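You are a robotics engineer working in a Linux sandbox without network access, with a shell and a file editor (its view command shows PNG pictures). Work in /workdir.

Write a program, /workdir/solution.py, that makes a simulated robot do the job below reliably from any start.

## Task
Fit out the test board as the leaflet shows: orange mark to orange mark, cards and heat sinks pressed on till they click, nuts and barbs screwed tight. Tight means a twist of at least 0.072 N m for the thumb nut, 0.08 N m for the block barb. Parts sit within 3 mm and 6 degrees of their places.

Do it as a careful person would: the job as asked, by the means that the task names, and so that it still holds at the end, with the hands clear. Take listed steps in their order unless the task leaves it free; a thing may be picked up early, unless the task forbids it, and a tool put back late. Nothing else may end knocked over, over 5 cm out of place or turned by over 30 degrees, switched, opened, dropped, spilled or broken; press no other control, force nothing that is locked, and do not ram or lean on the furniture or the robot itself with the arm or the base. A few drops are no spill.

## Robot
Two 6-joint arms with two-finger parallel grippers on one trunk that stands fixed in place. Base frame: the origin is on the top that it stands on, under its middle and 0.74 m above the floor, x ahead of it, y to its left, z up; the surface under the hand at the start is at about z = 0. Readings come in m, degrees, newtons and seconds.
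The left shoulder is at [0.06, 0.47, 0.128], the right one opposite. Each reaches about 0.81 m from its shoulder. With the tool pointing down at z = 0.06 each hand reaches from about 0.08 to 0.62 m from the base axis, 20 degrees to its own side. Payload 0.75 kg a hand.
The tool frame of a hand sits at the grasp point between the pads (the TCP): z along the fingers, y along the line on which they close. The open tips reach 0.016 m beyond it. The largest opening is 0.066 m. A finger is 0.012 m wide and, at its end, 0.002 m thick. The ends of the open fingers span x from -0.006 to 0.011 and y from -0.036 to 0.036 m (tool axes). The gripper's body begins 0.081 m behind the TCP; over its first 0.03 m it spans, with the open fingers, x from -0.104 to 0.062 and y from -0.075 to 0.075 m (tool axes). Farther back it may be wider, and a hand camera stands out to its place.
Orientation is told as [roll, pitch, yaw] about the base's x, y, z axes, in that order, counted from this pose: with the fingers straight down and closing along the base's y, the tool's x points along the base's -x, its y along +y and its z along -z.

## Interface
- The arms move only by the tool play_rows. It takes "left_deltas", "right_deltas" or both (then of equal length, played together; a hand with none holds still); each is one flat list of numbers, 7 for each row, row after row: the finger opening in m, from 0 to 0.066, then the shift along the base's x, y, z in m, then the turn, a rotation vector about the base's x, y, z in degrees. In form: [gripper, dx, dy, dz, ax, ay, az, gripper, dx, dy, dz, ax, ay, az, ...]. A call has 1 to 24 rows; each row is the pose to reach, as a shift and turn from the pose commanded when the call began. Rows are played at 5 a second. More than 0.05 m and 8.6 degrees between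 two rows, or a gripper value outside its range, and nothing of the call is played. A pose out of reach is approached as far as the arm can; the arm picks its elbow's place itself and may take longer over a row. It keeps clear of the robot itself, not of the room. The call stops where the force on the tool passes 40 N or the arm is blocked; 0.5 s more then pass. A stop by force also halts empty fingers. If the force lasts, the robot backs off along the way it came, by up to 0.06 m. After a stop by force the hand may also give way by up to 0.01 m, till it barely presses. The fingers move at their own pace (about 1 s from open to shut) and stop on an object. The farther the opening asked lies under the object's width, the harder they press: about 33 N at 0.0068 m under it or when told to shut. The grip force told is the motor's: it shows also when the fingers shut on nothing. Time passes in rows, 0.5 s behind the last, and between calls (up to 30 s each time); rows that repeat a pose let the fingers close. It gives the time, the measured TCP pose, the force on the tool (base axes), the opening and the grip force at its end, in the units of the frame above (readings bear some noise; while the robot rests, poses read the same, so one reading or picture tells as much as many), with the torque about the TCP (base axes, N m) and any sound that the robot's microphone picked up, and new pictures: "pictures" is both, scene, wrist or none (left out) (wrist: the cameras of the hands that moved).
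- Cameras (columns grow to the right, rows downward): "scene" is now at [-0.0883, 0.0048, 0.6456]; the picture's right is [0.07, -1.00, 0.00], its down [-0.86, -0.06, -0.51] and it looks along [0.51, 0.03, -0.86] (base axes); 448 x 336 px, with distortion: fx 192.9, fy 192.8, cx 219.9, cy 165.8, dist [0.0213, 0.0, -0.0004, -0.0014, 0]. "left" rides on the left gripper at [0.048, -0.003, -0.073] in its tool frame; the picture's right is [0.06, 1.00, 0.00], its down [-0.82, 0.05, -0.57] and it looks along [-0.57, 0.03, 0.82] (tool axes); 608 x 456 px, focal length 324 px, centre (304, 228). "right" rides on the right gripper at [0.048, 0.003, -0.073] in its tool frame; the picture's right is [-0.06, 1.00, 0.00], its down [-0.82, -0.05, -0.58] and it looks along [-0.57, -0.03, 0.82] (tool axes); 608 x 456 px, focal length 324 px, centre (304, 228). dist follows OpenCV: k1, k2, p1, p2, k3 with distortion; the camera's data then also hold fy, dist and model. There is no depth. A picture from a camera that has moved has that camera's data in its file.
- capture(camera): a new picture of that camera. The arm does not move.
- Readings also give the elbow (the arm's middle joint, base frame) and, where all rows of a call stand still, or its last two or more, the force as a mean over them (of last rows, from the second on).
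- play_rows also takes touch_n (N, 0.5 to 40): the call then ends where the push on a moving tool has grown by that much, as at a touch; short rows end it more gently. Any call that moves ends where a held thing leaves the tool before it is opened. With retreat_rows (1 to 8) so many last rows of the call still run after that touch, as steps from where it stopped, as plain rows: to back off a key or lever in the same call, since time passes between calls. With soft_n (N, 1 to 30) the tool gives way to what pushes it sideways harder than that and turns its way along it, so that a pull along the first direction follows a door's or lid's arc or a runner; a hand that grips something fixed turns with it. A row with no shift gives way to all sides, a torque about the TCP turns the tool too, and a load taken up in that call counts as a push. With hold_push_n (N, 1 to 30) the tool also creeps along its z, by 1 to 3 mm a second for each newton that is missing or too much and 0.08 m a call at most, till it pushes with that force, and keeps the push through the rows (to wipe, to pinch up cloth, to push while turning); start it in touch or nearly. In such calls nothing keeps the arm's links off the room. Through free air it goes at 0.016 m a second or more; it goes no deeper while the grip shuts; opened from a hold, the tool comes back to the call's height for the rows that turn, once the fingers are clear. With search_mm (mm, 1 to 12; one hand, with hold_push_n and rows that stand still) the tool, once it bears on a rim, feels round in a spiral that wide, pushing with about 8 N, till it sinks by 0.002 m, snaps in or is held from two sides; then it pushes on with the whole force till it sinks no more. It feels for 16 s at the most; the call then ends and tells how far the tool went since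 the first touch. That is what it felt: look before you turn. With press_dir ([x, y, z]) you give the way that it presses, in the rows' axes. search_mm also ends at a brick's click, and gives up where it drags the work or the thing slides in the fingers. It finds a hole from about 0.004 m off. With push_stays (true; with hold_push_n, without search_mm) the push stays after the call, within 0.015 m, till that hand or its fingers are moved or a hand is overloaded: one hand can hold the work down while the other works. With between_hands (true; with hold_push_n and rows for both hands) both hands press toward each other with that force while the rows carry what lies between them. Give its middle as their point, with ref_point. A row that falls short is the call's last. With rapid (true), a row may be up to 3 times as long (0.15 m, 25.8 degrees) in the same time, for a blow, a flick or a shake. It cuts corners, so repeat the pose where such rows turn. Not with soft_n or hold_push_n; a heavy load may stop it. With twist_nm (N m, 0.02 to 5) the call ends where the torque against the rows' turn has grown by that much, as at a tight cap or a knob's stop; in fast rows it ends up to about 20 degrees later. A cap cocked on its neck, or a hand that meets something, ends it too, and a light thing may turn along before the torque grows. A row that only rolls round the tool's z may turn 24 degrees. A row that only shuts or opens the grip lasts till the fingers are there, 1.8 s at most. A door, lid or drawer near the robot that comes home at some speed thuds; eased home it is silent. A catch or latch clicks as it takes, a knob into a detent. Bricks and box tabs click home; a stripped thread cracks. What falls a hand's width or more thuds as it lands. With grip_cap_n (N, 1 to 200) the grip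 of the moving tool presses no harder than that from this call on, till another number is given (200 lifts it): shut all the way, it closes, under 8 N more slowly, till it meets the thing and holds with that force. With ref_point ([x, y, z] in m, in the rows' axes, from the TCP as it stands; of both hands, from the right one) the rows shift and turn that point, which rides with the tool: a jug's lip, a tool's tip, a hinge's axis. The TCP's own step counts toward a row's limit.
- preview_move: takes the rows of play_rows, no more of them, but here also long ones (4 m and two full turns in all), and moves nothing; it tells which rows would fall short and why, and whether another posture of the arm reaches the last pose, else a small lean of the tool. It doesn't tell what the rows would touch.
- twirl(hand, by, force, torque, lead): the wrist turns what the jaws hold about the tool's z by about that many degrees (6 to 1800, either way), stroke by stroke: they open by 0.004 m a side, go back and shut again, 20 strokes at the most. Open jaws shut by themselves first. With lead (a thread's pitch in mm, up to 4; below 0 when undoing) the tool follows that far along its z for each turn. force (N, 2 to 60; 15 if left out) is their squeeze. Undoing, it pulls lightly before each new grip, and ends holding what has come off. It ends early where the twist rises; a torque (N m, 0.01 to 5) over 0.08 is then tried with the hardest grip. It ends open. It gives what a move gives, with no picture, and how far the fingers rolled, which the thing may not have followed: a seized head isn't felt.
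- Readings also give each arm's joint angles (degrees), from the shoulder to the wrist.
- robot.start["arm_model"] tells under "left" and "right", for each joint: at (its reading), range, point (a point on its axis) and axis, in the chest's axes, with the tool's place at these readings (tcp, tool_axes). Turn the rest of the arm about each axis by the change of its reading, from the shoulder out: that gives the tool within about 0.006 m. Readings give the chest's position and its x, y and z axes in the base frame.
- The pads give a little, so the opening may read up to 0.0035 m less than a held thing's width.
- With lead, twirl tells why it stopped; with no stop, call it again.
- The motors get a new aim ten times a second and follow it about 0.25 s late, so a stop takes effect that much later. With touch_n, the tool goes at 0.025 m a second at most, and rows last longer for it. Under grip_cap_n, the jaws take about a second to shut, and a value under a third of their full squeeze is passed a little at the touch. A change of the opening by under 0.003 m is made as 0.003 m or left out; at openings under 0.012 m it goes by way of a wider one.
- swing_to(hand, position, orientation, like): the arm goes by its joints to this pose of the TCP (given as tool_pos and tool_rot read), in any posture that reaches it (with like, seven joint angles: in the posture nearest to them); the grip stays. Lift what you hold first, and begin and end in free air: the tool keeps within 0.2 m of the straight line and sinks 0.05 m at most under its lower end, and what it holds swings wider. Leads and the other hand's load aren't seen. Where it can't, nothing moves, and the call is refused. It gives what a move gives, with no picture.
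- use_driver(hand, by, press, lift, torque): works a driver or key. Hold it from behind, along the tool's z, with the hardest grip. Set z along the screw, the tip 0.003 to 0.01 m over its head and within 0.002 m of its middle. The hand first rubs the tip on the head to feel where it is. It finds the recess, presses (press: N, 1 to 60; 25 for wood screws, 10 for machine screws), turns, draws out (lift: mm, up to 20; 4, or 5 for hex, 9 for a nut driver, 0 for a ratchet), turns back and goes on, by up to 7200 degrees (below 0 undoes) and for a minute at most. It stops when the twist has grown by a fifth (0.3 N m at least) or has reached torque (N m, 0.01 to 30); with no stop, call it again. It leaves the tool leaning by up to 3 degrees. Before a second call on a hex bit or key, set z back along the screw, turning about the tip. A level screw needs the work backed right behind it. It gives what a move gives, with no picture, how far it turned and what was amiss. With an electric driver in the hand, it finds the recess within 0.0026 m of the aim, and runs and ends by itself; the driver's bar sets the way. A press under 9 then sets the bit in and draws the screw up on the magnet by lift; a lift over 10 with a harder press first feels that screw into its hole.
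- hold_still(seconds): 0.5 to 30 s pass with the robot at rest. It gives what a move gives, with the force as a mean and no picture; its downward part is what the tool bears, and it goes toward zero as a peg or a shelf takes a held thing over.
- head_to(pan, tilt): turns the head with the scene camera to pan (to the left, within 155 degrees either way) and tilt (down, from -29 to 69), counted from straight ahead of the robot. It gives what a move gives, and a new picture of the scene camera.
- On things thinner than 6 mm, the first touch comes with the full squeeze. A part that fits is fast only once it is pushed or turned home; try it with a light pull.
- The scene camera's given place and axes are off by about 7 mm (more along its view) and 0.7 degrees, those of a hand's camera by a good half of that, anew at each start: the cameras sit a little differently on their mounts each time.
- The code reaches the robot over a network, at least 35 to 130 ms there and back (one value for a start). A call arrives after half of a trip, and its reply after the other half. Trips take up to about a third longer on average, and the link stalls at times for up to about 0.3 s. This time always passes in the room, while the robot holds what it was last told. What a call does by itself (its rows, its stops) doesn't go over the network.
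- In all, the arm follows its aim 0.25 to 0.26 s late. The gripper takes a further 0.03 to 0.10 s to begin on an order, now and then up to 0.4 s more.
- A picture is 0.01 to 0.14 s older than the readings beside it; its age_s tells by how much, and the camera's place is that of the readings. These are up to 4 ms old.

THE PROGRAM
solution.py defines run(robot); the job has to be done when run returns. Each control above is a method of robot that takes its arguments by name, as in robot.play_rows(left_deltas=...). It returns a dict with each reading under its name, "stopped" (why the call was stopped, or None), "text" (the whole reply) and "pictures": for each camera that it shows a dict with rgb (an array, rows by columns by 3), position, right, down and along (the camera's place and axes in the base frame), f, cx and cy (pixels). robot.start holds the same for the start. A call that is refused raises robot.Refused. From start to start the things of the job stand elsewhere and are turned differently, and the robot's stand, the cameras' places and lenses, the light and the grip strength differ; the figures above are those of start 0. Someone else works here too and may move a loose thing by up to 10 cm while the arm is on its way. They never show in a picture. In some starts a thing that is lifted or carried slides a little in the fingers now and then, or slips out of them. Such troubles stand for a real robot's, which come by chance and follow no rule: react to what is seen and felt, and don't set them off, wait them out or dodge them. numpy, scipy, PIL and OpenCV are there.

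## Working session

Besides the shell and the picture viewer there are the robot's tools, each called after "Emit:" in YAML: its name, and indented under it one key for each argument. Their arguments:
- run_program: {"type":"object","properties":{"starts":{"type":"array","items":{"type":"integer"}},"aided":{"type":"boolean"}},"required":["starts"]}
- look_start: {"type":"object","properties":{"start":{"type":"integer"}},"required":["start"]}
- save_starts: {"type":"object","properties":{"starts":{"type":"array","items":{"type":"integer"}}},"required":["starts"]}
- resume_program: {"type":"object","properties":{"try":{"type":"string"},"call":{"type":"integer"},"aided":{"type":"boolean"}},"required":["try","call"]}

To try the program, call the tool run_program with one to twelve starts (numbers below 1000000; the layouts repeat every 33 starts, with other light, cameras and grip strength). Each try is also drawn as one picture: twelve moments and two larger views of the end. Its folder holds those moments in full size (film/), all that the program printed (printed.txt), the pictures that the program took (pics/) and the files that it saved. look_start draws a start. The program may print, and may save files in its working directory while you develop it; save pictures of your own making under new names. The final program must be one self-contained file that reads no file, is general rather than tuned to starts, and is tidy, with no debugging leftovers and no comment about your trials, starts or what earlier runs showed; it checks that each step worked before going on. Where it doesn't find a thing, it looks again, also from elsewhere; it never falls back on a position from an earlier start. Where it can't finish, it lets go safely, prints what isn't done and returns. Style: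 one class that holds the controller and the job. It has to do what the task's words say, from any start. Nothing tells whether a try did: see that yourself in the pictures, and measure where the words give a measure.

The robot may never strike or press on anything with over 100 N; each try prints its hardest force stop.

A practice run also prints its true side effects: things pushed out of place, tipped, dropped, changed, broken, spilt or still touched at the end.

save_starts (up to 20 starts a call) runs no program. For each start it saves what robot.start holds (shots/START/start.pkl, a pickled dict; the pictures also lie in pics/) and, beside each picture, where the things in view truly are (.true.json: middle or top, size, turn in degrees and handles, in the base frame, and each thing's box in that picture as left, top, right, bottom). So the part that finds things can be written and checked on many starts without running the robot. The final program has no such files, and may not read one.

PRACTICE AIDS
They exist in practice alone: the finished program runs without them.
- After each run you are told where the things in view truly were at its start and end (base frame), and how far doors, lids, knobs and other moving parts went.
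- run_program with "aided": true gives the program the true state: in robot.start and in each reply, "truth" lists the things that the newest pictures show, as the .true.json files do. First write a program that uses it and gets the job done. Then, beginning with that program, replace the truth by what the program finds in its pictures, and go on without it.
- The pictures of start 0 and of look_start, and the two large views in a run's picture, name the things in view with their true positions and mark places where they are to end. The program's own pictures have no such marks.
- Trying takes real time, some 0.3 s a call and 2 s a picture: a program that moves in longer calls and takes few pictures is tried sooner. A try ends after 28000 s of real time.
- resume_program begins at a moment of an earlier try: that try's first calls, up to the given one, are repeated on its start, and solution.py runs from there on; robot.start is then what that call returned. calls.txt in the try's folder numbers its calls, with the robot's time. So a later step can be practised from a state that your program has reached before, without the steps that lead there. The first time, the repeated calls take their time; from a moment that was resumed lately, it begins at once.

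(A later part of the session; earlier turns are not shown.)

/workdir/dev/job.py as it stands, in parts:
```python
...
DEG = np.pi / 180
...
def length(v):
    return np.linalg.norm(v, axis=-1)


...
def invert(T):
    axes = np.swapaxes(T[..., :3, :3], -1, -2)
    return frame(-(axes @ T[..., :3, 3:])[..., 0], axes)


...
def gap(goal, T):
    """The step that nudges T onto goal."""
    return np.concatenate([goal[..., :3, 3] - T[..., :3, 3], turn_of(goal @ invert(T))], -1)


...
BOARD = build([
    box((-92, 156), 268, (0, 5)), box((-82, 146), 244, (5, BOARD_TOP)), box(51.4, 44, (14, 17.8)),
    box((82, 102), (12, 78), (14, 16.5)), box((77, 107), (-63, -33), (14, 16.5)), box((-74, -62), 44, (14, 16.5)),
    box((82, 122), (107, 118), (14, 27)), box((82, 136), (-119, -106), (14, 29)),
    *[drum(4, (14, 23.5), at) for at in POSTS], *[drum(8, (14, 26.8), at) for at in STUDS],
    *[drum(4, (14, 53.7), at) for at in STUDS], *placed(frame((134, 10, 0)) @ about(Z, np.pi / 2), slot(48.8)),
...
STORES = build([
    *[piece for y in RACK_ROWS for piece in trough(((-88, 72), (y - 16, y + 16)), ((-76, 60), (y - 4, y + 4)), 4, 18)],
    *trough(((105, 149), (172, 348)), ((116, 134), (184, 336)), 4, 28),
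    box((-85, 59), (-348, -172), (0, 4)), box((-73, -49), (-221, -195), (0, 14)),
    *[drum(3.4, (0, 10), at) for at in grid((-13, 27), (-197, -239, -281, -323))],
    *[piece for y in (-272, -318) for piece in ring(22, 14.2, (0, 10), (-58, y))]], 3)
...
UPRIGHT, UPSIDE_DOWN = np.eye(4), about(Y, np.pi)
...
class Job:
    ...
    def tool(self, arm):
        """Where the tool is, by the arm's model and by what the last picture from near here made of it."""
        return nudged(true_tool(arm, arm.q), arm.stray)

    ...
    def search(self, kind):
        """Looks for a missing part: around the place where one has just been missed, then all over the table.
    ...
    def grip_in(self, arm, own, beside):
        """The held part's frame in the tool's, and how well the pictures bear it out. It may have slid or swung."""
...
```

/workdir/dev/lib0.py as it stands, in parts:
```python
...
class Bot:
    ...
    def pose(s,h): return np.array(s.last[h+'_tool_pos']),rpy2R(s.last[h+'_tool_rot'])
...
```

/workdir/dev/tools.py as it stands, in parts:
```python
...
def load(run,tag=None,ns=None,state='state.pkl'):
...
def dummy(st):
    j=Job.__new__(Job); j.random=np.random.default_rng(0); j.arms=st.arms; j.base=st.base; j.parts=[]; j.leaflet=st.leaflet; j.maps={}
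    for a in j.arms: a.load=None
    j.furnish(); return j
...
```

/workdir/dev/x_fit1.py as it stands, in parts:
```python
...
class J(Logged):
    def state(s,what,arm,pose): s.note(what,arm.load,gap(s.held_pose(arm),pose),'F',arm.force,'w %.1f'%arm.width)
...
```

```bash
cd /workdir; awk '$1>=1300 && $1<=1385' runs/031_start94/out.txt | cut -c1-210; echo; awk '$1>=1340 && $1<=1470' runs/031_start96/out.txt | cut -c1-210
```

```text
1301 grip [0.4 0.0 -0.8 | -0.5 0.4 0.3] 0.44 [0.0 0.0 -0.9 | -0.5 0.9 0.3] False  
1307   other [-0.5 0.7 0.8 | -1.0 0.7 -0.2] 1.29 1.17 0.47 0.51  
1307 grip [-0.9 0.8 1.1 | -1.8 0.2 0.5] 0.47 [-0.9 0.8 0.2 | -2.3 1.2 0.8] True  
1310   other [0.1 0.2 0.2 | 1.3 -0.6 -1.0] 1.08 1.01 0.45 0.43  
1310 grip [0.3 -0.4 -0.1 | 2.0 -0.6 -0.8] 0.45 [-0.6 0.5 0.0 | -0.3 0.6 0.0] True  
1313 aimed [0.4 -0.2 15.7 | 0.7 0.3 0.2]  
1314 dipped [-0.2 -1.2 10.3 | -0.0 0.7 0.1] [-1.9 -2.3  1. ]  
1315   spiral [0.2 -1.7 7.8 | -0.4 0.9 -0.1] [ 0.7 -0.4  1.5]  
1316 lowered [0.4 -1.3 6.0 | -0.4 1.0 -0.2] [ 1.6 -2.4  6.1]  
1318   other [-1.1 0.3 -2.6 | -1.8 4.5 0.5] 0.89 0.90 0.26 0.38  
1318 grip [0.1 -0.2 -0.2 | 0.3 -0.0 -0.3] 0.38 [-0.4 0.2 -0.1 | 0.0 0.6 -0.3] True  
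1318 lodged 5.73  
1319 press 8 [3.5 1.9 6.9] -0.20 False  
1320 press 12 [1.  1.3 9.1] -0.80 False  
1321 press 16 [ 4.2  3.1 12.1] -1.08 False  
1322 press 20 [ 1.9  1.8 13.4] -1.66 False  
1323 press 24 [ 2.7  2.1 15.8] -2.15 False  
1324 press 28 [ 3.2  2.5 15.9] -3.09 False  
1325 press 32 [-0.3  0.4 20.1] -3.96 False  
1326 press 36 [ 2.1  0.8 21.8] -4.06 False  
1327 press 40 [ 2.1  0.9 23.1] -4.89 False  
1338 verified [0.7 -0.2 1.8 | 0.1 2.1 -0.1] 0.68 proud 4.29 memory stick at [  0.7 -78.2  36.6] up [-0.04  0.    1.  ] true [  0. -78.  36.] yaw -90.0 tilt 2 
1344 press 8 [-0.2  0.2  9.3] -0.00 False  
1345 press 12 [ 0.8  1.3 11.3] -0.01 False  
     1346 play_rows heard: snap  
1346 press 16 [ 2.8  2.5 13.9] -0.89 True  
1353 verified [0.1 0.1 0.8 | -0.8 2.4 0.0] 0.63 proud 3.55 memory stick at [  0.1 -77.9  35.6] up [-0.04 -0.01  1.  ] true [  0. -78.  36.] yaw -90.0 tilt 1 
1362 press 8 [ 3.7  4.8 12.4] -0.26 False  
1363 press 12 [ 3.5  2.6 13.3] -0.78 False  
1364 press 16 [ 3.1  2.2 15.6] -0.90 False  
1365 press 20 [ 3.9  2.1 17. ] -1.20 False  
1366 press 24 [ 0.2 -1.4 17.9] -1.31 False  
1367 press 28 [ 1.2  0.7 21.1] -1.41 False  
1368 press 32 [ 1.7 -0.3 22.1] -1.70 False  
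1369 press 36 [ 4.1  1.4 25.5] -1.80 False  
1370 press 40 [ 2.4  0.6 28.9] -1.60 False  
1371 press 44 [ 3.5  0.5 31.3] -1.70 False  
1372 press 48 [-1.1 -1.5 29.8] -1.86 False  
1373 press 52 [ 0.6 -3.3 34.2] -2.91 False  
1380 verified [0.9 -1.2 -0.9 | 2.9 -0.1 0.1] 0.48 proud -0.62 memory stick at [  0.9 -79.2  33.9] up [0.   0.05 1.  ] true [  0. -82.  34.] yaw -90.0 tilt 14 
1385 examined 0.56 [0.0 0.0 -0.8 | 0.0 0.0 0.0] 13.73 left memory stick at [ -8.3 186.9  22.2] up [-0.  0.  1.] true [  0. 102.  35.] yaw -90.0 tilt 2 1.11

1341 stand-off [-0.2 0.4 1.0 | 0.7 -0.1 -0.1] 0.46  
1343 arrived [0.2 0.3 1.5 | 0.2 -0.1 -0.0]  
1345 settled [0.3 -0.4 0.1 | -0.5 -0.5 -0.2]  
1347 closed -0.90 32.80  
1352 grip [-0.3 -0.2 -0.4 | 0.1 -1.0 0.1] 0.43 [0.2 -0.2 -0.8 | 0.1 -0.6 0.1] False  
1358   other [0.1 -0.1 0.2 | 1.4 0.3 -0.2] 1.00 0.99 0.47 0.48  
1358 grip [0.5 0.2 -0.4 | -0.5 0.7 0.1] 0.48 [0.7 -0.1 -1.2 | -0.4 0.1 0.1] True  
1361   other [0.4 -1.0 0.9 | 1.6 1.0 0.6] 0.92 0.90 0.47 0.50  
1361 grip [0.2 -0.1 -0.1 | 0.4 0.4 0.0] 0.50 [0.9 -0.2 -1.3 | -0.0 0.5 0.2] True  
1365 aimed [0.7 1.4 16.5 | -0.3 0.3 -0.0]  
1366 dipped [0.8 -0.1 9.4 | -1.2 0.7 -0.2] [ 0.  -1.1  2.8]  
1367 lowered [0.4 1.2 5.5 | -0.7 0.5 -0.1] [-1.7 -0.6 12.7]  
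1369   other [-0.0 -0.0 0.1 | 0.0 -0.1 -0.0] 0.68 0.68 0.43 0.43  
1369 grip [-0.4 -2.8 0.3 | 9.0 -0.4 -2.6] 0.43 [0.5 -3.0 -0.9 | 9.0 0.0 -2.4] True  
1369 lodged 5.34  
1372   other [1.3 -0.2 -0.0 | 0.4 -0.3 -0.1] 0.72 0.77 0.39 0.42  
1372 grip [0.2 -0.1 -0.2 | 0.2 0.3 -0.0] 0.42 [0.7 -3.2 -1.2 | 9.2 0.4 -2.5] True  
1375   other [0.1 0.3 -0.1 | 0.3 0.1 0.3] 0.82 0.82 0.43 0.44  
1375 grip [-0.1 -0.5 0.2 | 1.5 -0.1 -0.5] 0.44 [0.6 -3.6 -1.0 | 10.7 0.3 -3.0] True  
1379 aimed [0.2 0.8 16.4 | -1.6 0.1 0.0]  
1380 dipped [-0.2 -0.6 8.6 | -2.5 0.5 -0.1] [-1.  -2.1 -0.2]  
1381 lowered [-0.1 0.3 3.1 | -2.4 0.4 0.1] [-0.4 -0.8  5.1]  
1383   other [0.2 0.3 -0.2 | 0.2 0.2 0.4] 0.60 0.61 0.39 0.40  
1383 grip [0.3 -2.0 -1.0 | 6.2 1.4 -1.9] 0.40 [0.9 -5.6 -2.0 | 16.9 1.7 -5.0] True  
1383 lodged 4.67  
1386   other [0.0 0.1 -0.1 | -0.1 0.0 -0.0] 0.88 0.89 0.41 0.41  
1386 grip [0.4 1.4 -0.1 | -4.0 0.6 1.3] 0.41 [1.3 -4.2 -2.1 | 12.8 2.3 -3.9] True  
1389   other [-0.4 1.5 -0.7 | -3.9 1.3 1.4] 0.85 0.85 0.41 0.42  
1389 grip [0.2 0.0 0.0 | -0.6 0.5 0.6] 0.42 [1.5 -4.2 -2.1 | 12.2 2.8 -3.4] True  
1392 aimed [0.5 1.0 15.9 | 0.7 0.5 -0.1]  
1393 dipped [-0.1 -0.6 8.5 | -0.3 0.9 -0.2] [-0.8 -2.5  0.1]  
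1394 lowered [-0.5 0.1 1.6 | -0.2 0.9 -0.2] [0.2 0.5 1.4]  
1396   other [0.0 -1.1 -0.2 | 4.3 0.0 -0.8] 0.69 0.63 0.41 0.37  
1396 grip [-0.5 0.5 0.4 | -0.5 -0.9 0.4] 0.41 [1.0 -3.7 -1.7 | 11.8 1.9 -2.8] True  
1396 lodged 1.47  
1397 press 8 [1.1 2.2 1.2] -1.31 False  
1398 press 12 [2.6 4.1 5.5] -1.62 False  
1399 press 16 [2.5 5.4 5.8] -2.32 False  
1400 press 20 [2.2 3.4 8.6] -3.32 False  
1401 press 24 [ 1.7  2.2 14.9] -3.62 False  
1402 press 28 [ 0.4  1.3 15. ] -3.62 False  
1403 press 32 [ 0.   1.8 22.7] -3.72 False  
1414 verified [0.1 -1.5 2.9 | -0.1 -0.4 0.1] 0.44 proud 3.37 memory stick at [   0.1 -103.5   37.7] up [ 0.01 -0.    1.  ] true [ -1. -90.  32.] yaw -90.0 tilt 15 
1420 press 8 [-0.9  0.   0.5] -4.39 False  
1421 press 12 [ 0.4 -1.1  1.1] -10.51 False  
1422 press 16 [ 0.4 -1.2  1.5] -17.51 False  
1429 verified [-0.1 1.2 7.3 | 1.9 -7.3 -0.2] 0.17 proud 15.92 memory stick at [   0. -102.   39.] up [0. 0. 1.] true [ -1. -90.  32.] yaw -90.0 tilt 15 
1433 verified [-0.1 0.7 1.7 | 2.2 -2.7 0.2] 0.38 proud 4.83 memory stick at [  -0.1 -101.3   36.5] up [0.05 0.04 1.  ] true [ -1. -90.  32.] yaw -90.0 tilt 15 
1439 press 8 [0.3 0.2 1.1] -3.61 False  
1440 press 12 [-0.3  0.   1.2] -8.81 False  
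1441 press 16 [0.3 0.9 1.4] -16.20 False  
1448 verified [1.4 -0.1 1.3 | 0.2 -2.1 0.1] 0.38 proud 3.75 memory stick at [   1.4 -102.1   36.1] up [0.04 0.   1.  ] true [ -1. -90.  32.] yaw -90.0 tilt 15 
1458 press 8 [-0.3 -0.5  1.3] -4.71 False  
1459 press 12 [0.2 0.2 1.9] -10.99 False  
1460 press 16 [0.7 0.8 1.5] -18.29 False  
1467 verified [-1.2 0.7 6.2 | -0.4 -2.3 0.1] 0.39 proud 8.88 memory stick at [  -1.2 -101.3   41. ] up [ 0.04 -0.01  1.  ] true [ -1. -90.  32.] yaw -90.0 tilt 15 
```

```bash
cd /workdir/dev; ls -t | head -30; cat e16.py; cat ed.py; sed -n 1,59p ../src/24_parts.py
```

```text
__pycache__
final.py
job.py
lint.py
e12.py
cmp12.py
e16.py
tools.py
s6.py
s5.py
s4.py
s3.py
x_self2.py
x_base.py
py
g6.py
g5.py
lay.py
p2.py
q1.py
hit.py
p1.py
e15.py
e14.py
build.py
e11.py
e13.py
g4.py
ed.py
b1.py
"""benchmark of locate on logged examine events of large parts, in parallel"""
import sys,re,multiprocessing as mp
from tools import *
only=os.environ.get('K','sink|processor|block$')
def events():
    E=[]
    for d in sorted(glob.glob('/workdir/runs/'+os.environ.get('R','02[6-9]')+'_*')):
        run=os.path.basename(d)
        for line in open(d+'/out.txt'):
            m=re.match(r'\s*(\d+) (examined|not found).*?(processor|long heat sink|square heat sink|narrow heat sink|water block|memory stick|graphics card) at \[(.*?)\]',line)
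            if m and re.search(only,m.group(3)): E.append((run,int(m.group(1)),m.group(3),np.array(m.group(4).split(),float)))
    return E
def one(e):
    run,n,name,p=e; V,st=load(run,ns=range(n-6,n+1)); V=V[-2:]
    if not V: return None
    j=dummy(st); j.parts=[Record(kind=KIND[k],pose=T,seat=s,failures=0) for k,T,s in V[-1].parts]; part=min([q for q in j.parts if q.kind.name==name],key=lambda q:length(q.pose[:3,3]-p))
    t=time.process_time(); ok=j.locate(part,V); t=time.process_time()-t
    c=[(np.array(x['centre'])*1000+st.shift,x) for v in V for x in v.truth if x['name']==name]
    c,x=min(c,key=lambda c:length(c[0]-p)) if c else (p*np.nan,{})
    if not length(c-p)<15: return dict(run=run,n=n,name=name,ok=ok,real=False,bad=ok,pose=part.pose,err=c*0,tilt=0,x={},t=t,p=p,value=part.fits[0].value,share=part.fits[0].share)
    tilt=np.degrees(np.arccos(part.pose[2,2])); bad=not ok or length(c-part.pose[:3,3])>1.6 or abs(tilt-x.get('tilt',tilt))>3.5 and name!='graphics card'
    return dict(run=run,n=n,name=name,ok=ok,real=True,bad=bad,pose=part.pose,err=part.pose[:3,3]-c,tilt=tilt,x=x,t=t,p=p,value=part.fits[0].value,share=part.fits[0].share)
if __name__=='__main__':
    with mp.Pool(2) as P: R=[r for r in P.map(one,events(),2) if r]
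    old={(r['run'],r['n']):r for r in pickle.load(open('/tmp/e16.pk','rb'))} if os.path.exists('/tmp/e16.pk') else {}
    ims=[]
    for r in R:
        o=old.get((r['run'],r['n'])); flip=o and (o['pose'][:3,2]@r['pose'][:3,2]<0.8 or r['name']=='processor' and o['pose'][:3,0]@r['pose'][:3,0]<0.8)
        if r['bad'] or flip:
            print(r['run'],r['n'],r['name'],'FLIP' if flip else '',r['ok'],r['real'],'%.2f %.2f'%(r['value'],r['share']),r['err'],'tilt %.0f'%r['tilt'],r['x'].get('tilt'),r['x'].get('yaw'))
            V,st=load(r['run'],ns=range(r['n']-6,r['n']+1)); k=KIND[r['name']]; ims+=[crop(v,[(k.model,r['pose'])],r['p'],k.radius+12,260) for v in V[-2:]]
    print(sum(r['bad'] for r in R),'bad of',len(R),'cpu %.1f'%np.mean([r['t'] for r in R]))
    if not old or os.environ.get('SAVE'): pickle.dump(R,open('/tmp/e16.pk','wb'))
    if ims: sheet(ims[:30],6)
import re,glob
def sub(old,new,count=1):
    hits=[f for f in glob.glob('/workdir/src/*.py') if old in open(f).read()]
    assert len(hits)==1,(len(hits),old[:80]); s=open(hits[0]).read(); assert s.count(old)==count,(s.count(old),old[:80]); open(hits[0],'w').write(s.replace(old,new))
def put(name,new):
    """replaces a whole def (method or function) by new text"""
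    hits=[]
    for f in glob.glob('/workdir/src/*.py'):
        s=open(f).read(); m=re.search(r'^( *)def %s\(.*?(?=\n\n+\1(?:def |# -----|class |[A-Z_]+(?:, [A-Z_]+)* = |# )|\n\n\ndef |\n*\Z)'%name,s,re.S|re.M)
        if m and len(m.group(1))==len(new.lstrip('\n'))-len(new.lstrip()): hits.append((f,s,m))
    assert len(hits)==1,(name,len(hits)); f,s,m=hits[0]; open(f,'w').write(s[:m.start()]+new.strip('\n')+s[m.end():])


# ------------------------------------------------------------------------------------ the parts

UPRIGHT, UPSIDE_DOWN = np.eye(4), about(Y, np.pi)
ON_SIDE, ON_OTHER_SIDE = about(Y, np.pi / 2), about(Y, -np.pi / 2)
LEANS = (30, 38, 45, 52, 60, 90)


def jaws(spot, across, width, depth, leans=(0,), inward=-Z, fits=0, cost=0.0, off=PAD_MIDDLE):
    """Grasps that close across a spot of a part, with the tips reaching that deep beyond it.

    The hand comes from inward, leaning about the closing line by each of the leans (degrees), to either side
    and with its camera on either side. A grasp that leans by no more than fits serves for fitting the part."""
    return [Record(tool=facing(about(unit(across), lean * DEG)[:3, :3] @ inward, flip * np.asarray(across), spot)
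                   @ frame((-off, 0, depth - TIP)), width=width, fits=abs(lean) <= fits, cost=cost + abs(lean) / 90)
            for lean in {sign * lean for lean in leans for sign in (1, -1)} for flip in (1, -1)]


def spun(grasps):
    """The grasps at each twelfth of a half turn about a round part's axis."""
    return [Record(**{**vars(grasp), 'tool': about(Z, k * np.pi / 12) @ grasp.tool})
            for grasp in grasps for k in range(12)]


def kind(name, pieces, grasps, seats, rests, way, entry, lodged=0.0, folds=2, leans=(), homes=(), squeeze=200,
         rounds=4, **traits):
    """A kind of part, described as it sits on the board with its foot at the origin; its frame lies at its middle.

    entry, lodged: how high over its seat it is at the first touch, and when it waits to be pressed or screwed home.
    folds: how often it looks alike in a turn about z (0: round). homes: its places in a rack.
    rounds: how many stretches of a spiral it may be led along to find its way in."""
    corners = np.vstack([piece.corners for piece in pieces])
    middle = frame((corners.min(0) + corners.max(0)) / 2)
    model = build(placed(invert(middle), pieces), float(np.clip(length(np.ptp(corners, axis=0)) / 40, 1, 3)))
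    grasps = [grasp for grasp in grasps if not touching(
        carry(invert(middle) @ grasp.tool, hand_points(grasp.width + 2)[0]), -0.3, [(model, UPRIGHT)]).any()]
    for grasp in grasps:
        grasp.tool = grasp.start = invert(middle) @ grasp.tool
        grasp.span = grasp.width
    columns = {key: np.array([getattr(grasp, key) for grasp in grasps]) for key in ('tool', 'width', 'fits', 'cost')}
    bulk = frame(model.skin[:, :3].mean(0))
    return Record(name=name, model=model, seats=frame(np.array(seats, float)) @ middle, rests=np.array(rests), way=way,
                  entry=entry, lodged=lodged, folds=folds, leans=leans, squeeze=squeeze, rounds=rounds, foot=-middle[:3, 3],
                  half=model.corners.max(0), radius=length(model.corners).max(), outline=outline_points(model, 9),
                  bulk=bulk[:3, 3], twins=bulk @ turn(np.pi * np.eye(3)) @ invert(bulk),
                  homes=(frame(np.reshape(homes, (-1, 1, 3))) @ about(Z, [0, np.pi])).reshape(-1, 4, 4),
                  grasps=grasps, **columns, **traits)


def heat_sink(name, width, long, height, fins, colour, seat):
    ears = [piece for y in (-1, 1) for piece in ring(11, 4.6, (0, 2.7), (0, y * (long / 2 + 5)), colour, 3)]
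    pieces = [box(width, long, (0, 2.8), colour), *ears, *[
        box((x - 0.75, x + 0.75), long, (2, height), colour) for x in np.linspace(-1, 1, fins) * (width - 1.5) / 2]]
    grasps = jaws((0, 0, height / 2), X, width, height / 2 - 3, (0, 15, 30), fits=30)
    grasps += jaws((0, 0, height / 2), X, width, 4, (45, 135, 180), fits=-1, cost=1)
    if long < 60:
        grasps += jaws((0, 0, height / 2 + 2), Y, long, 3.5, (0, *LEANS), fits=-1, cost=0.5)
    grasps += [grasp for x in (-1, 1) for grasp in jaws((0, 0, height / 2), Z, height, 4, (0, 30), x * X, -1, 2)]
```

```bash
cd /workdir/dev; cat > e17.py <<'EOF'
"""benchmark of grip_in, replayed in chains"""
import sys,re,multiprocessing as mp
from tools import *
only=os.environ.get('K','memory|card|block$|sink|processor')
def chains():
    C=[]
    for d in sorted(glob.glob('/workdir/runs/'+os.environ.get('R','03[01]')+'_*')):
        run=os.path.basename(d); cur=None
        for line in open(d+'/out.txt'):
            m=re.match(r'\s+take (.*?) (left|right) (.*) lean',line)
            if m: cur=dict(run=run,name=m.group(1),g=m.group(3),ev=[],stage='air'); C.append(cur)
            m=re.match(r'\s*(\d+) grip .* (True|False)',line)
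            if m and cur: cur['ev'].append((int(m.group(1)),m.group(2)=='True',cur['stage'])); cur['stage']='air'
            if re.match(r'\s*(\d+) (dipped)',line) and cur: cur['stage']='low'
    return [c for c in C if c['ev'] and re.search(only,c['name'])]
def one(c):
    out=[]; arm=None
    for n,w,stage in c['ev']:
        V,st=load(c['run'],ns=[n-1,n] if w else [n]); own=V[0]
        if not own.load or own.load[0]!=c['name'] or len(V)!=1+w: break
        j=dummy(st); j.note=lambda *a:None; j.parts=[Record(kind=KIND[k],pose=T,seat=s,failures=0) for k,T,s in own.parts]; kind=KIND[c['name']]
        if arm is None: arm=Record(grasp=own.load[1],grip=own.load[2],share=0,first=own.load[2],width=own.width); idx=None
        t=[(np.array(x['centre'])*1000+st.shift,x) for x in V[-1].truth+own.truth if x['name']==c['name']]
        if idx is None: idx=min((i for i,p in enumerate(j.parts) if p.kind is kind),key=lambda i:length(j.parts[i].pose[:3,3]-(own.tool@arm.grip)[:3,3]))
        arm.load=j.parts[min(idx,len(j.parts)-1)]
        if arm.load.kind is not kind: arm.load=Record(kind=kind,pose=UPRIGHT,seat=None)
        j.arms=[arm,Record(load=None)]; j.furniture=lambda:[(BOARD,UPRIGHT),(STORES,UPRIGHT)]
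        t0=time.process_time(); arm.grip,arm.share=j.grip_in(arm,own,V[1] if w else None)[:2]; t0=time.process_time()-t0
        P=own.tool@arm.grip
        p,x=min(t,key=lambda t:length(t[0]-P[:3,3])) if t else (P[:3,3]*np.nan,{})
        out.append(dict(run=c['run'],name=c['name'],g=c['g'],fits=arm.grasp.fits,n=n,w=w,stage=stage,err=P[:3,3]-p,tilt=np.degrees(np.arccos(np.clip(P[2,2],-1,1))),x=x,share=arm.share,dev=gap(arm.grip,invert(arm.grasp.tool)),t=t0,grip=arm.grip))
    return out
def fmt(x): return '[%.1f %.1f %.1f | %.1f %.1f %.1f]'%(*x[:3],*x[3:]/DEG)
def bad(r):
    return length(r['err'])<25 and (length(r['err'])>2.6 or abs(r['tilt']-r['x'].get('tilt',r['tilt']))>4.5 and r['tilt']<40)
if __name__=='__main__':
    with mp.Pool(2) as P: R=[r for c in P.map(one,chains(),2) for r in c]
    pickle.dump(R,open('/tmp/e17%s.pk'%os.environ.get('T',''),'wb'))
    for r in R:
        if bad(r): print(r['run'][4:],r['n'],r['name'][:6],r['g'][:6],r['fits'],'W' if r['w'] else '-',r['stage'],r['err'].round(1),'tilt %.0f/%s'%(r['tilt'],r['x'].get('tilt')),'%.2f'%r['share'],fmt(r['dev']))
    for name in sorted({r['name'] for r in R}):
        for w,stage in ((0,'air'),(0,'low'),(1,'air'),(1,'low')):
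            S=[r for r in R if r['name']==name and r['w']==w and r['stage']==stage and length(r['err'])<25 and r['fits']]
            if S: print(name,w,stage,len(S),'bad',sum(map(bad,S)),'mean',np.mean([r['err'] for r in S],0),'sd',np.std([r['err'] for r in S],0),'tilt sd %.1f'%np.std([r['tilt']-r['x'].get('tilt',r['tilt']) for r in S]),'share %.2f cpu %.2f'%(np.mean([r['share'] for r in S]),np.mean([r['t'] for r in S])))
EOF
cp -r ../src ../src_bak6 2>/dev/null; time T=old ./py e17.py
```

```text
start75 1426 memory 0 True W low [  0.6 -21.9   6.6] tilt 2/9 0.45 [-0.3 0.3 -0.7 | -0.5 -0.5 0.0]
start75 1600 memory 51 False - air [ 0.7  1.8 -2.2] tilt 18/19 0.51 [0.1 -0.3 -0.2 | 0.3 0.7 -0.3]
start75 1606 memory 51 False W air [0.2 2.6 0.7] tilt 55/55 0.58 [-0.7 0.4 -0.8 | -0.6 0.0 -0.2]
start76 1408 memory 0 True W low [  0.6 -24.3   4.5] tilt 1/1 0.47 [-0.3 -0.4 -0.6 | 0.3 -0.2 -0.2]
start86 324 narrow 41 False - air [-0.7  2.8  0.7] tilt 7/1 0.44 [1.2 1.0 -1.6 | -1.5 4.1 -1.0]
start86 387 water  1 True - air [-0.3 -0.7  5.9] tilt 0/1 0.15 [-0.5 -0.2 -1.2 | 0.0 -0.4 0.2]
start87 317 water  0 True - air [-0.  -0.2  3.8] tilt 1/1 0.13 [0.0 0.1 0.1 | 1.4 -1.2 -0.1]
start87 348 water  0 True W air [ 1.3 -0.4 16.2] tilt 12/0 0.12 [0.2 1.2 -9.1 | -1.5 -12.5 -4.0]
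start87 351 water  0 True W air [ 0.4  4.7 15.7] tilt 3/0 0.12 [7.2 0.9 -8.2 | -2.5 -15.1 -3.7]
start87 362 water  0 True W low [ 0.5  2.  19.4] tilt 3/1 0.13 [5.6 0.9 -12.4 | -1.5 -16.5 -4.1]
start87 365 water  0 True W air [ 1.2  2.  18.6] tilt 3/1 0.13 [5.6 0.9 -12.1 | -1.7 -16.2 -4.0]
start87 368 water  0 True W air [ 0.6  2.6 18.3] tilt 6/3 0.12 [5.5 1.3 -11.6 | -0.7 -16.6 -5.0]
start87 378 water  0 True - air [ 0.4 -5.5 18.3] tilt 10/8 0.10 [5.4 1.2 -11.5 | 1.6 -16.5 -5.2]
start87 1249 memory 0 True W low [-0.1 24.4  4.6] tilt 5/1 0.44 [-0.6 1.6 0.9 | -4.3 -0.1 0.2]
start87 1444 memory 0 True - air [10.1 -0.9  1.3] tilt 1/2 0.50 [-0.2 0.4 -1.3 | 0.4 -0.5 -0.2]
start88 1288 memory 0 True W low [1.  1.8 0.2] tilt 8/1 0.38 [-0.0 2.2 -0.1 | -6.7 -0.4 -0.1]
start88 1383 memory 1 True W low [  0.5 -24.3   5.6] tilt 1/3 0.51 [-0.1 0.2 -1.5 | -1.6 -0.5 -0.5]
start90 1436 memory 1 True W low [  0.2 -23.8   4.9] tilt 0/1 0.46 [0.9 0.1 -1.6 | -0.9 -0.5 -0.4]
start92 1497 memory 0 True W low [0.2 3.9 0.5] tilt 13/3 0.43 [-1.6 3.5 -0.4 | -10.8 0.2 0.4]
start92 1500 memory 0 True W air [ 0.6  3.7 -0.5] tilt 11/3 0.41 [-1.6 3.1 -0.5 | -9.5 0.1 0.4]
start92 1503 memory 0 True W air [ 0.1  1.6 -0.9] tilt 4/9 0.45 [-1.3 1.3 2.9 | -5.0 1.2 -0.8]
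start92 1569 memory 3 True W air [0.5 0.6 4.4] tilt 2/3 0.30 [-1.5 -0.8 1.6 | 0.2 -1.0 -0.4]
start93 1634 memory IMPROV False W air [-2.9 -6.4 -3.6] tilt 101/122 0.19 [-2.5 1.2 3.3 | 61.0 3.3 -4.0]
start93 1658 memory 0 True - air [ 0.  -2.3  1.6] tilt 93/94 0.43 [0.6 0.2 -0.5 | 0.1 0.4 -0.1]
start94 1520 memory 1 True W low [ -0.1 -19.1   5.3] tilt 1/14 0.39 [-0.7 0.2 1.6 | 0.3 -0.5 0.5]
start96 1369 memory 6 True W low [ 0.9 -3.3  0.1] tilt 10/1 0.43 [0.5 -3.0 -0.9 | 9.0 0.0 -2.4]
graphics card 0 air 1 bad 0 mean [-1.38  0.18  1.12] sd [0. 0. 0.] tilt sd 0.0 share 0.72 cpu 0.07
graphics card 1 air 2 bad 0 mean [ 0.5  -0.36  0.2 ] sd [0.19 0.08 0.05] tilt sd 0.2 share 0.52 cpu 0.25
graphics card 1 low 1 bad 0 mean [-0.95 -0.2   0.46] sd [0. 0. 0.] tilt sd 0.0 share 0.54 cpu 0.25
long heat sink 0 air 39 bad 0 mean [0.01 0.02 0.27] sd [0.32 0.3  0.46] tilt sd 0.8 share 0.56 cpu 0.34
long heat sink 0 low 13 bad 0 mean [ 0.11 -0.08  0.27] sd [0.22 0.12 0.35] tilt sd 0.6 share 0.56 cpu 0.32
memory stick 0 air 29 bad 2 mean [0.59 0.04 0.71] sd [1.95 0.58 0.74] tilt sd 0.8 share 0.45 cpu 0.06
memory stick 1 air 65 bad 3 mean [0.07 0.01 0.44] sd [0.47 0.74 0.73] tilt sd 1.7 share 0.46 cpu 0.23
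memory stick 1 low 36 bad 9 mean [ 0.45 -2.32  1.09] sd [0.31 9.18 1.97] tilt sd 3.7 share 0.44 cpu 0.23
narrow heat sink 0 air 56 bad 0 mean [ 0.02 -0.07  0.37] sd [0.39 0.36 0.54] tilt sd 0.7 share 0.55 cpu 0.16
narrow heat sink 0 low 12 bad 0 mean [-0.13 -0.1   0.27] sd [0.11 0.26 0.34] tilt sd 0.4 share 0.55 cpu 0.15
narrow heat sink 1 air 3 bad 0 mean [-0.27  0.36  0.28] sd [0.04 0.34 0.41] tilt sd 0.3 share 0.54 cpu 0.28
narrow heat sink 1 low 1 bad 0 mean [ 0.11 -0.54  0.5 ] sd [0. 0. 0.] tilt sd 0.0 share 0.48 cpu 0.28
processor 0 air 38 bad 0 mean [-0.14 -0.09  0.12] sd [0.35 0.36 0.37] tilt sd 0.9 share 0.57 cpu 0.13
processor 1 air 3 bad 0 mean [-0.16 -0.19  0.11] sd [0.38 0.51 0.39] tilt sd 0.3 share 0.55 cpu 0.25
processor 1 low 1 bad 0 mean [-0.31 -0.   -0.07] sd [0. 0. 0.] tilt sd 0.0 share 0.57 cpu 0.24
square heat sink 0 air 39 bad 0 mean [ 0.04 -0.13  0.17] sd [0.3  0.28 0.39] tilt sd 0.5 share 0.54 cpu 0.46
square heat sink 0 low 13 bad 0 mean [-0.04 -0.11  0.24] sd [0.21 0.24 0.28] tilt sd 0.5 share 0.54 cpu 0.45
water block 0 air 42 bad 3 mean [-0.1  -0.18  0.8 ] sd [0.34 0.97 2.93] tilt sd 0.6 share 0.41 cpu 0.16
water block 0 low 12 bad 0 mean [-0.18 -0.13  0.01] sd [0.37 0.35 0.35] tilt sd 0.5 share 0.45 cpu 0.15
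water block 1 air 6 bad 4 mean [ 0.49  1.35 11.61] sd [0.66 1.94 7.98] tilt sd 4.2 share 0.19 cpu 0.27
water block 1 low 2 bad 1 mean [0.   0.91 9.67] sd [0.48 1.07 9.71] tilt sd 0.9 share 0.24 cpu 0.26
real	1m36.711s
user	3m5.635s
sys	0m3.773s
```

```bash
cd /workdir/dev; cat > /tmp/t1.py <<'EOF'
from tools import *
for d in sorted(glob.glob('/workdir/runs/03[01]_*')):
    if not os.path.exists(d+'/state.pkl'): continue
    st=pickle.load(open(d+'/state.pkl','rb')); sh=np.r_[np.round((st['base'][:2,3]-(-303,-25))/50)*50+(-303,-25),0]
    H={}
    for f in sorted(glob.glob(d+'/w/*.pkl'),key=lambda f:int(os.path.basename(f)[:-4])):
        m=pickle.load(open(f,'rb'))
        for x in m['truth']:
            c=np.array(x['centre'])*1000+sh
            if x['name']=='memory stick' and abs(c[1])<112 and c[2]<37.5 and abs(c[0])<5:
                key=min((78,102,-78,-102),key=lambda y:abs(y-c[1]))
            elif x['name']=='graphics card' and abs(c[1]-10)<6 and c[2]<51 and abs(c[0]-126)<12: key='G'
            else: continue
            h=H.setdefault(key,[]); e=(x.get('tilt'),round(c[1] if key!='G' else c[0]),round(c[2]))
            if not h or h[-1][1]!=e: h.append((m['n'],e))
    print(os.path.basename(d)); 
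    for k,h in H.items(): print('   ',k,' '.join('%d:%s/%s/%s'%(n,*e) for n,e in h))
EOF
./py /tmp/t1.py
```

```text
030_start75
    102 1396:9/99/34 1442:8/100/35
    78 1446:2/78/35
    -102 1589:1/-102/35
    -78 1685:1/-78/35
030_start76
    -78 1380:1/-78/35
031_start69
    78 1435:2/78/35
    -78 1501:1/-78/36 1532:2/-79/35
    -102 1573:1/-102/35
    102 1594:0/102/35
031_start83
    102 1210:2/102/35
    -78 1259:1/-78/35
    -102 1285:1/-102/35
    78 1372:1/78/35
031_start84
    78 1293:0/78/35
    -78 1525:1/-78/35
031_start86
    78 1382:1/78/35
    -102 1542:1/-102/35
031_start87
    78 1221:1/78/35
    -78 1345:1/-78/35
    -102 1473:2/-103/36
031_start88
    78 1259:1/78/36
    102 1309:1/102/35
    -78 1352:3/-79/35
    -102 1495:2/-103/35
031_start90
    102 1361:1/102/35 1549:8/104/35
    -78 1404:1/-78/35
031_start92
    78 1396:1/78/35
    102 1532:2/103/36
    -102 1613:1/-102/35
    -78 1613:2/-77/35
    G 1623:1/127/49
031_start93
    102 1498:1/102/35
    78 1546:2/78/35
    -78 1950:3/-77/35
031_start94
    102 1205:2/102/35
    78 1267:1/78/35
    -78 1338:2/-78/36 1353:1/-78/36 1380:14/-82/34 1538:11/-81/34
    -102 1557:1/-102/35
031_start96
    -102 1395:12/-97/36
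    -78 1412:15/-90/32
031_start97
```

```bash
cd /workdir; for d in runs/030_* runs/031_*; do awk '/=====/{k=$2" "$3} /press 8 /{if(l)print l; l=k" :"} / press /{f=$0; sub(/.*\[/,"",f); sub(/\].*/,"",f); n=split(f,a," "); last=a[3]; ok=$NF; if(ok=="True"){l=l" click@"last} else lastf=last} /verified/{if(l){print l, (l~/click/?"":"NOCLICK max "lastf); l=""}}' $d/out.txt; done | sed -E 's/click@([0-9]+)\.[0-9]*/\1/; s/ +/ /g' | awk -F: '{a[$1]=a[$1] $2 ","} END{for(k in a) print k, a[k]}'
```

```text
long heat   NOCLICK max 22.9, 21 , 23 , 21 , 20 , 21 , 19 , 23 , 20 , NOCLICK max 22.4, 21 , 17 , 16 , NOCLICK max 22.8, 24 ,
memory stick   NOCLICK max 25., 16 , 16 , 16 , 17 , 18 , 14 , 15 , 13 , 15 , 20 , 16 , NOCLICK max 34.1, 15 , 13 , 19 , 19 , 20 , 15 , 18 , 13 , 15 , 12 , 12 , 15 , 17 , 18 , 16 , 13 , NOCLICK max 22.7, 14 , 16 , 21 , 20 , 19 , 14 , 15 , 14 , 16 , 15 , 22 , 18 , 17 , 17 , 14 , NOCLICK max 25.1, NOCLICK max 32.1, NOCLICK max 1.4, NOCLICK max 2.1, NOCLICK max 22.7, 15 , 15 , 16 , NOCLICK max 23.1, 13 , NOCLICK max 34.2, 12 , 15 , 15 , 13 , NOCLICK max 22.7, NOCLICK max 1.5, NOCLICK max 1.4, NOCLICK max 1.5,
graphics card   NOCLICK max 34.8, 7 , 6 , NOCLICK max 34.1, NOCLICK max 36.7, 9 , NOCLICK max 37.5, 10 , 12 , 7 , NOCLICK max 23.1, NOCLICK max 1.1, NOCLICK max -0.2, NOCLICK max 2.4, 5 , NOCLICK max 35.,
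narrow heat   18 , 22 , 20 , 20 , NOCLICK max 23.1, 23 , NOCLICK max 22.7, 23 , 23 , 20 , 23 , 23 , 23 ,
square heat   21 , 18 , 21 , 17 , NOCLICK max 24.4, 17 , 20 , 18 , 22 , 17 , 20 , 17 , 19 ,
```

```bash
cd /workdir; awk '$1>=1350 && $1<=1398' runs/030_start75/out.txt | cut -c1-190; echo; awk '$1>=1400 && $1<=1440' runs/031_start87/out.txt | cut -c1-190; awk '$1>=1497 && $1<=1515' runs/031_start92/out.txt | cut -c1-190
```

```text
1350   other [-0.1 0.7 1.1 | -1.9 0.3 -0.1] 0.84 0.80 0.50 0.52  
1350 grip [-0.4 0.8 1.4 | -2.3 0.0 -0.1] 0.50 [0.0 0.7 1.1 | -1.3 -0.4 0.0] True  
1354 aimed [0.4 -1.3 16.4 | 1.7 0.0 -0.0]  
1355 dipped [0.3 -1.0 8.1 | 2.5 0.4 -0.1] [-1.   2.9  1.2]  
1356 lowered [0.5 -0.8 5.1 | 2.3 0.2 -0.1] [-0.7  0.   7.9]  
1358   other [0.1 0.7 1.1 | -1.8 0.6 -0.1] 0.77 0.63 0.50 0.48  
1358 grip [0.1 0.1 0.2 | -0.2 0.2 -0.1] 0.50 [0.2 0.8 1.3 | -1.5 -0.2 -0.0] True  
1358 lodged 5.16  
1359 press 8 [-0.9 -0.5  8.6] -0.20 False  
1360 press 12 [ 1.5 -3.4 10.9] -0.69 False  
1361 press 16 [ 2.1 -2.6 13.4] -0.79 False  
1362 press 20 [ 1.6 -2.1 15.1] -0.79 False  
1363 press 24 [ 2.  -2.2 17.1] -0.78 False  
1364 press 28 [-0.2 -0.9 18.2] -0.88 False  
1365 press 32 [ 0.6 -0.7 20.7] -0.88 False  
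1366 press 36 [ 1.6 -2.8 25. ] -0.87 False  
1377 verified [0.5 -1.2 5.0 | -0.1 -0.5 0.1] 0.69 proud 5.55 memory stick at [  0.5 100.8  39.8] up [ 0.01 -0.    1.  ] true [  0. 101.  40.] yaw -90.0 tilt 0 
1385 press 8 [ 1.6 -3.1  8.9] 0.00 False  
1386 press 12 [-0.4 -0.4 11.7] -0.10 False  
1387 press 16 [ 0.5 -1.3 11.9] -0.29 False  
1388 press 20 [ 1.4 -0.2 13.5] -0.30 False  
1389 press 24 [ 2.1 -3.4 15.5] -0.41 False  
1390 press 28 [ 1.1 -1.9 16.7] -1.29 False  
     1391 play_rows heard: snap  
1391 press 32 [ 1.9 -2.9 16.4] -5.10 True  
1398 verified [-0.3 0.4 -1.0 | -3.3 1.0 0.0] 0.40 proud 0.33 memory stick at [ -0.3 102.4  33.8] up [-0.02 -0.06  1.  ] true [ 0. 99. 34.] yaw -90.0 tilt 9 

1400   other [-0.6 -0.3 2.8 | 0.8 -2.6 0.2] 0.75 0.76 0.36 0.46  
1400 grip [-0.4 0.6 0.3 | -0.9 -0.9 -0.2] 0.46 [1.1 0.7 0.2 | -0.8 -0.4 -0.3] True  
1403   other [0.9 1.9 5.6 | -5.4 -1.0 -2.0] 0.53 0.63 0.33 0.49  
1403 grip [0.2 0.1 -0.2 | -0.8 0.5 0.2] 0.49 [1.3 0.9 0.0 | -1.6 0.0 -0.1] True  
1404 aimed [0.2 -0.1 17.3 | -0.8 -0.2 0.1]  
1405 dipped [0.8 0.1 10.8 | -0.1 -0.2 -0.1] [-2.6  8.9 -0.4]  
1406   spiral [1.3 -0.1 6.8 | 0.1 -0.1 -0.3] [ 1.4 -1.3  3.7]  
1407 lowered [1.2 -0.2 6.6 | -0.2 -0.1 -0.3] [ 3.9 -9.8  3.6]  
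1409   other [0.3 0.7 1.1 | -1.9 6.2 -0.6] 0.49 0.54 0.31 0.45  
1409 grip [-0.1 -0.3 0.2 | 0.8 -0.3 0.1] 0.45 [1.2 0.6 0.2 | -0.8 -0.2 0.1] True  
1409 lodged 6.44  
1410 press 8 [-3.5 10.4  7.3] -0.59 False  
1411 press 12 [-3.1  6.1 12.3] -1.80 False  
1412 press 16 [-2.5  7.9 11.7] -1.81 False  
1413 press 20 [ 2.  -4.9 17.3] -2.24 False  
1414 press 24 [-0.9  6.6 15.1] -2.16 False  
1415 press 28 [ 0.1  1.3 18.3] -2.16 False  
1416 press 32 [ 3.  -6.9 22.7] -2.37 False  
1427 verified [2.0 -0.5 3.1 | 1.6 0.2 0.2] 0.57 proud 3.45 memory stick at [   2.  -102.5   37.9] up [-0.    0.03  1.  ] true [   0. -102.   38.] yaw 90.0 tilt 2 
1435 examined 0.66 [0.0 0.0 0.0 | 0.0 0.0 0.0] 0.01 right memory stick at [   9.5 -102.7   38.3] up [-0.01 -0.02  1.  ] true [   0. -102.   38.] yaw 90.0 tilt 2 0.95
1438 stand-off [0.0 -0.1 0.5 | 0.0 0.9 0.1] 0.58  
1440 arrived [-0.7 0.3 0.1 | 0.1 0.1 -0.0]  
1440 settled [-0.7 0.3 0.1 | 0.1 0.1 -0.0]  
1497   other [0.4 -0.5 -0.4 | -0.0 0.8 -0.8] 0.70 0.68 0.42 0.43  
1497 grip [-0.3 3.8 1.0 | -12.2 0.3 0.1] 0.43 [-1.6 3.5 -0.4 | -10.8 0.2 0.4] True  
1497 lodged 5.06  
1500   other [0.4 -0.3 -0.2 | -0.1 0.9 -1.1] 0.78 0.77 0.41 0.41  
1500 grip [0.0 -0.4 -0.2 | 1.3 -0.0 0.0] 0.41 [-1.6 3.1 -0.5 | -9.5 0.1 0.4] True  
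1503   other [-0.3 -1.5 3.8 | 6.1 0.6 -0.4] 0.88 0.58 0.50 0.40  
1503 grip [0.2 -3.5 2.3 | 11.0 0.6 -0.4] 0.50 [-1.4 -0.4 1.8 | 1.5 0.7 0.1] True  
1507 aimed [0.3 0.9 15.5 | -3.1 -2.0 -0.2]  
1508 dipped [0.7 1.8 9.4 | -2.7 -1.2 -0.0] [1.2 0.  2.7]  
1509 lowered [0.7 0.9 4.9 | -2.7 -1.3 0.0] [-5.1  3.6 16. ]  
1511   other [-0.0 -0.0 -0.0 | 0.1 -0.0 0.0] 0.76 0.76 0.47 0.47  
1511 grip [-0.0 1.8 1.2 | -5.8 0.4 0.1] 0.47 [-1.4 1.5 2.9 | -4.3 1.2 0.2] True  
1511 lodged 3.68  
1512 press 8 [-3.   2.7 13.7] -0.66 False  
1513 press 12 [ 0.5  0.1 11.9] -1.36 False  
1514 press 16 [ 1.2  1.7 11.7] -1.34 False  
1515 press 20 [ 2.5 -0.6 14.1] -1.34 False  
```

```bash
cd /workdir; awk '/===== memory/{c++} c==4' runs/031_start87/out.txt | head -42 | cut -c1-220; grep -h "examined.*memory" runs/03*/out.txt | awk '{print $3, $NF}' | sort -n | head -12
```

```text
===== memory stick t 2334.1
saved w/at1343.pk 1343 calls 5405 s real 175.6 s cpu, t None
1347 examined 0.48 [0.0 0.0 -0.4 | 0.0 0.0 0.0] 1.64 left memory stick at [ -8.4 283.   22.6] up [-0.01 -0.    1.  ] true [ -8. 283.  22.] yaw -90.0 tilt 0 1.00
     take memory stick left 7 lean 14 w 6.8 fits True
1350 stand-off [-0.3 0.5 0.9 | -0.0 0.2 0.1] 0.51  
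1352 arrived [0.3 -0.2 -1.1 | -0.1 -0.0 -0.1]  
1353 settled [-0.3 0.1 -0.2 | -0.1 0.1 -0.1]  
1355 closed -0.90 33.10  
1357 grip [0.6 0.2 -0.4 | -0.1 1.2 -0.3] 0.43 [0.9 0.2 -0.2 | -0.1 1.3 -0.3] False  
     hand over from left
1361   other [2.2 -0.1 0.6 | 1.1 -0.0 -0.1] 1.27 1.27 0.50 0.52  
1361 grip [-1.1 0.1 1.0 | -0.7 -0.5 0.3] 0.52 [-0.2 0.3 0.8 | -0.8 0.7 0.1] True  
     take memory stick right 64 lean 61 w 36 fits False
1364 stand-off [0.4 0.8 0.7 | -0.0 -0.4 -0.3] 0.62  
1366 arrived [-0.3 0.6 -0.9 | -0.0 -0.2 -0.1]  
1368 settled [-0.6 0.4 0.2 | 0.2 0.2 -0.0]  
1370 closed -1.20 32.90  
1375 grip [-0.7 0.2 0.3 | 0.7 0.0 -0.2] 0.59 [-0.2 0.2 0.9 | 0.7 0.2 -0.2] False  
     hand over from right
1381   other [-0.0 -0.0 0.5 | 2.0 0.1 0.0] 1.30 1.18 0.51 0.54  
1381 grip [0.2 0.1 -0.4 | 0.6 0.2 0.0] 0.51 [-0.0 0.3 0.5 | 1.3 0.4 -0.2] True  
     take memory stick left 7 lean 35 w 6.8 fits True
1384 stand-off [-0.6 -0.5 1.3 | 0.0 0.1 -0.2] 0.55  
1386 arrived [-0.9 -0.4 0.4 | -0.1 -0.0 0.2]  
1386 settled [-0.9 -0.4 0.4 | -0.1 -0.0 0.2]  
1388 closed -0.90 33.30  
1393 grip [0.5 0.1 0.1 | 0.1 0.5 -0.1] 0.48 [1.5 0.1 -0.0 | 0.1 0.5 -0.1] False  
saved w/at1393.pk 1393 calls 5575 s real 181.9 s cpu, t None
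1400   other [-0.6 -0.3 2.8 | 0.8 -2.6 0.2] 0.75 0.76 0.36 0.46  
1400 grip [-0.4 0.6 0.3 | -0.9 -0.9 -0.2] 0.46 [1.1 0.7 0.2 | -0.8 -0.4 -0.3] True  
1403   other [0.9 1.9 5.6 | -5.4 -1.0 -2.0] 0.53 0.63 0.33 0.49  
1403 grip [0.2 0.1 -0.2 | -0.8 0.5 0.2] 0.49 [1.3 0.9 0.0 | -1.6 0.0 -0.1] True  
1404 aimed [0.2 -0.1 17.3 | -0.8 -0.2 0.1]  
1405 dipped [0.8 0.1 10.8 | -0.1 -0.2 -0.1] [-2.6  8.9 -0.4]  
1406   spiral [1.3 -0.1 6.8 | 0.1 -0.1 -0.3] [ 1.4 -1.3  3.7]  
1407 lowered [1.2 -0.2 6.6 | -0.2 -0.1 -0.3] [ 3.9 -9.8  3.6]  
1409   other [0.3 0.7 1.1 | -1.9 6.2 -0.6] 0.49 0.54 0.31 0.45  
1409 grip [-0.1 -0.3 0.2 | 0.8 -0.3 0.1] 0.45 [1.2 0.6 0.2 | -0.8 -0.2 0.1] True  
1409 lodged 6.44  
1410 press 8 [-3.5 10.4  7.3] -0.59 False  
1411 press 12 [-3.1  6.1 12.3] -1.80 False  
1412 press 16 [-2.5  7.9 11.7] -1.81 False  
0.35 0.64
0.44 1.06
0.46 0.73
0.47 0.66
0.48 1.00
0.49 0.64
0.49 1.16
0.51 1.09
0.51 1.14
0.52 1.07
0.52 1.10
0.53 1.09
```

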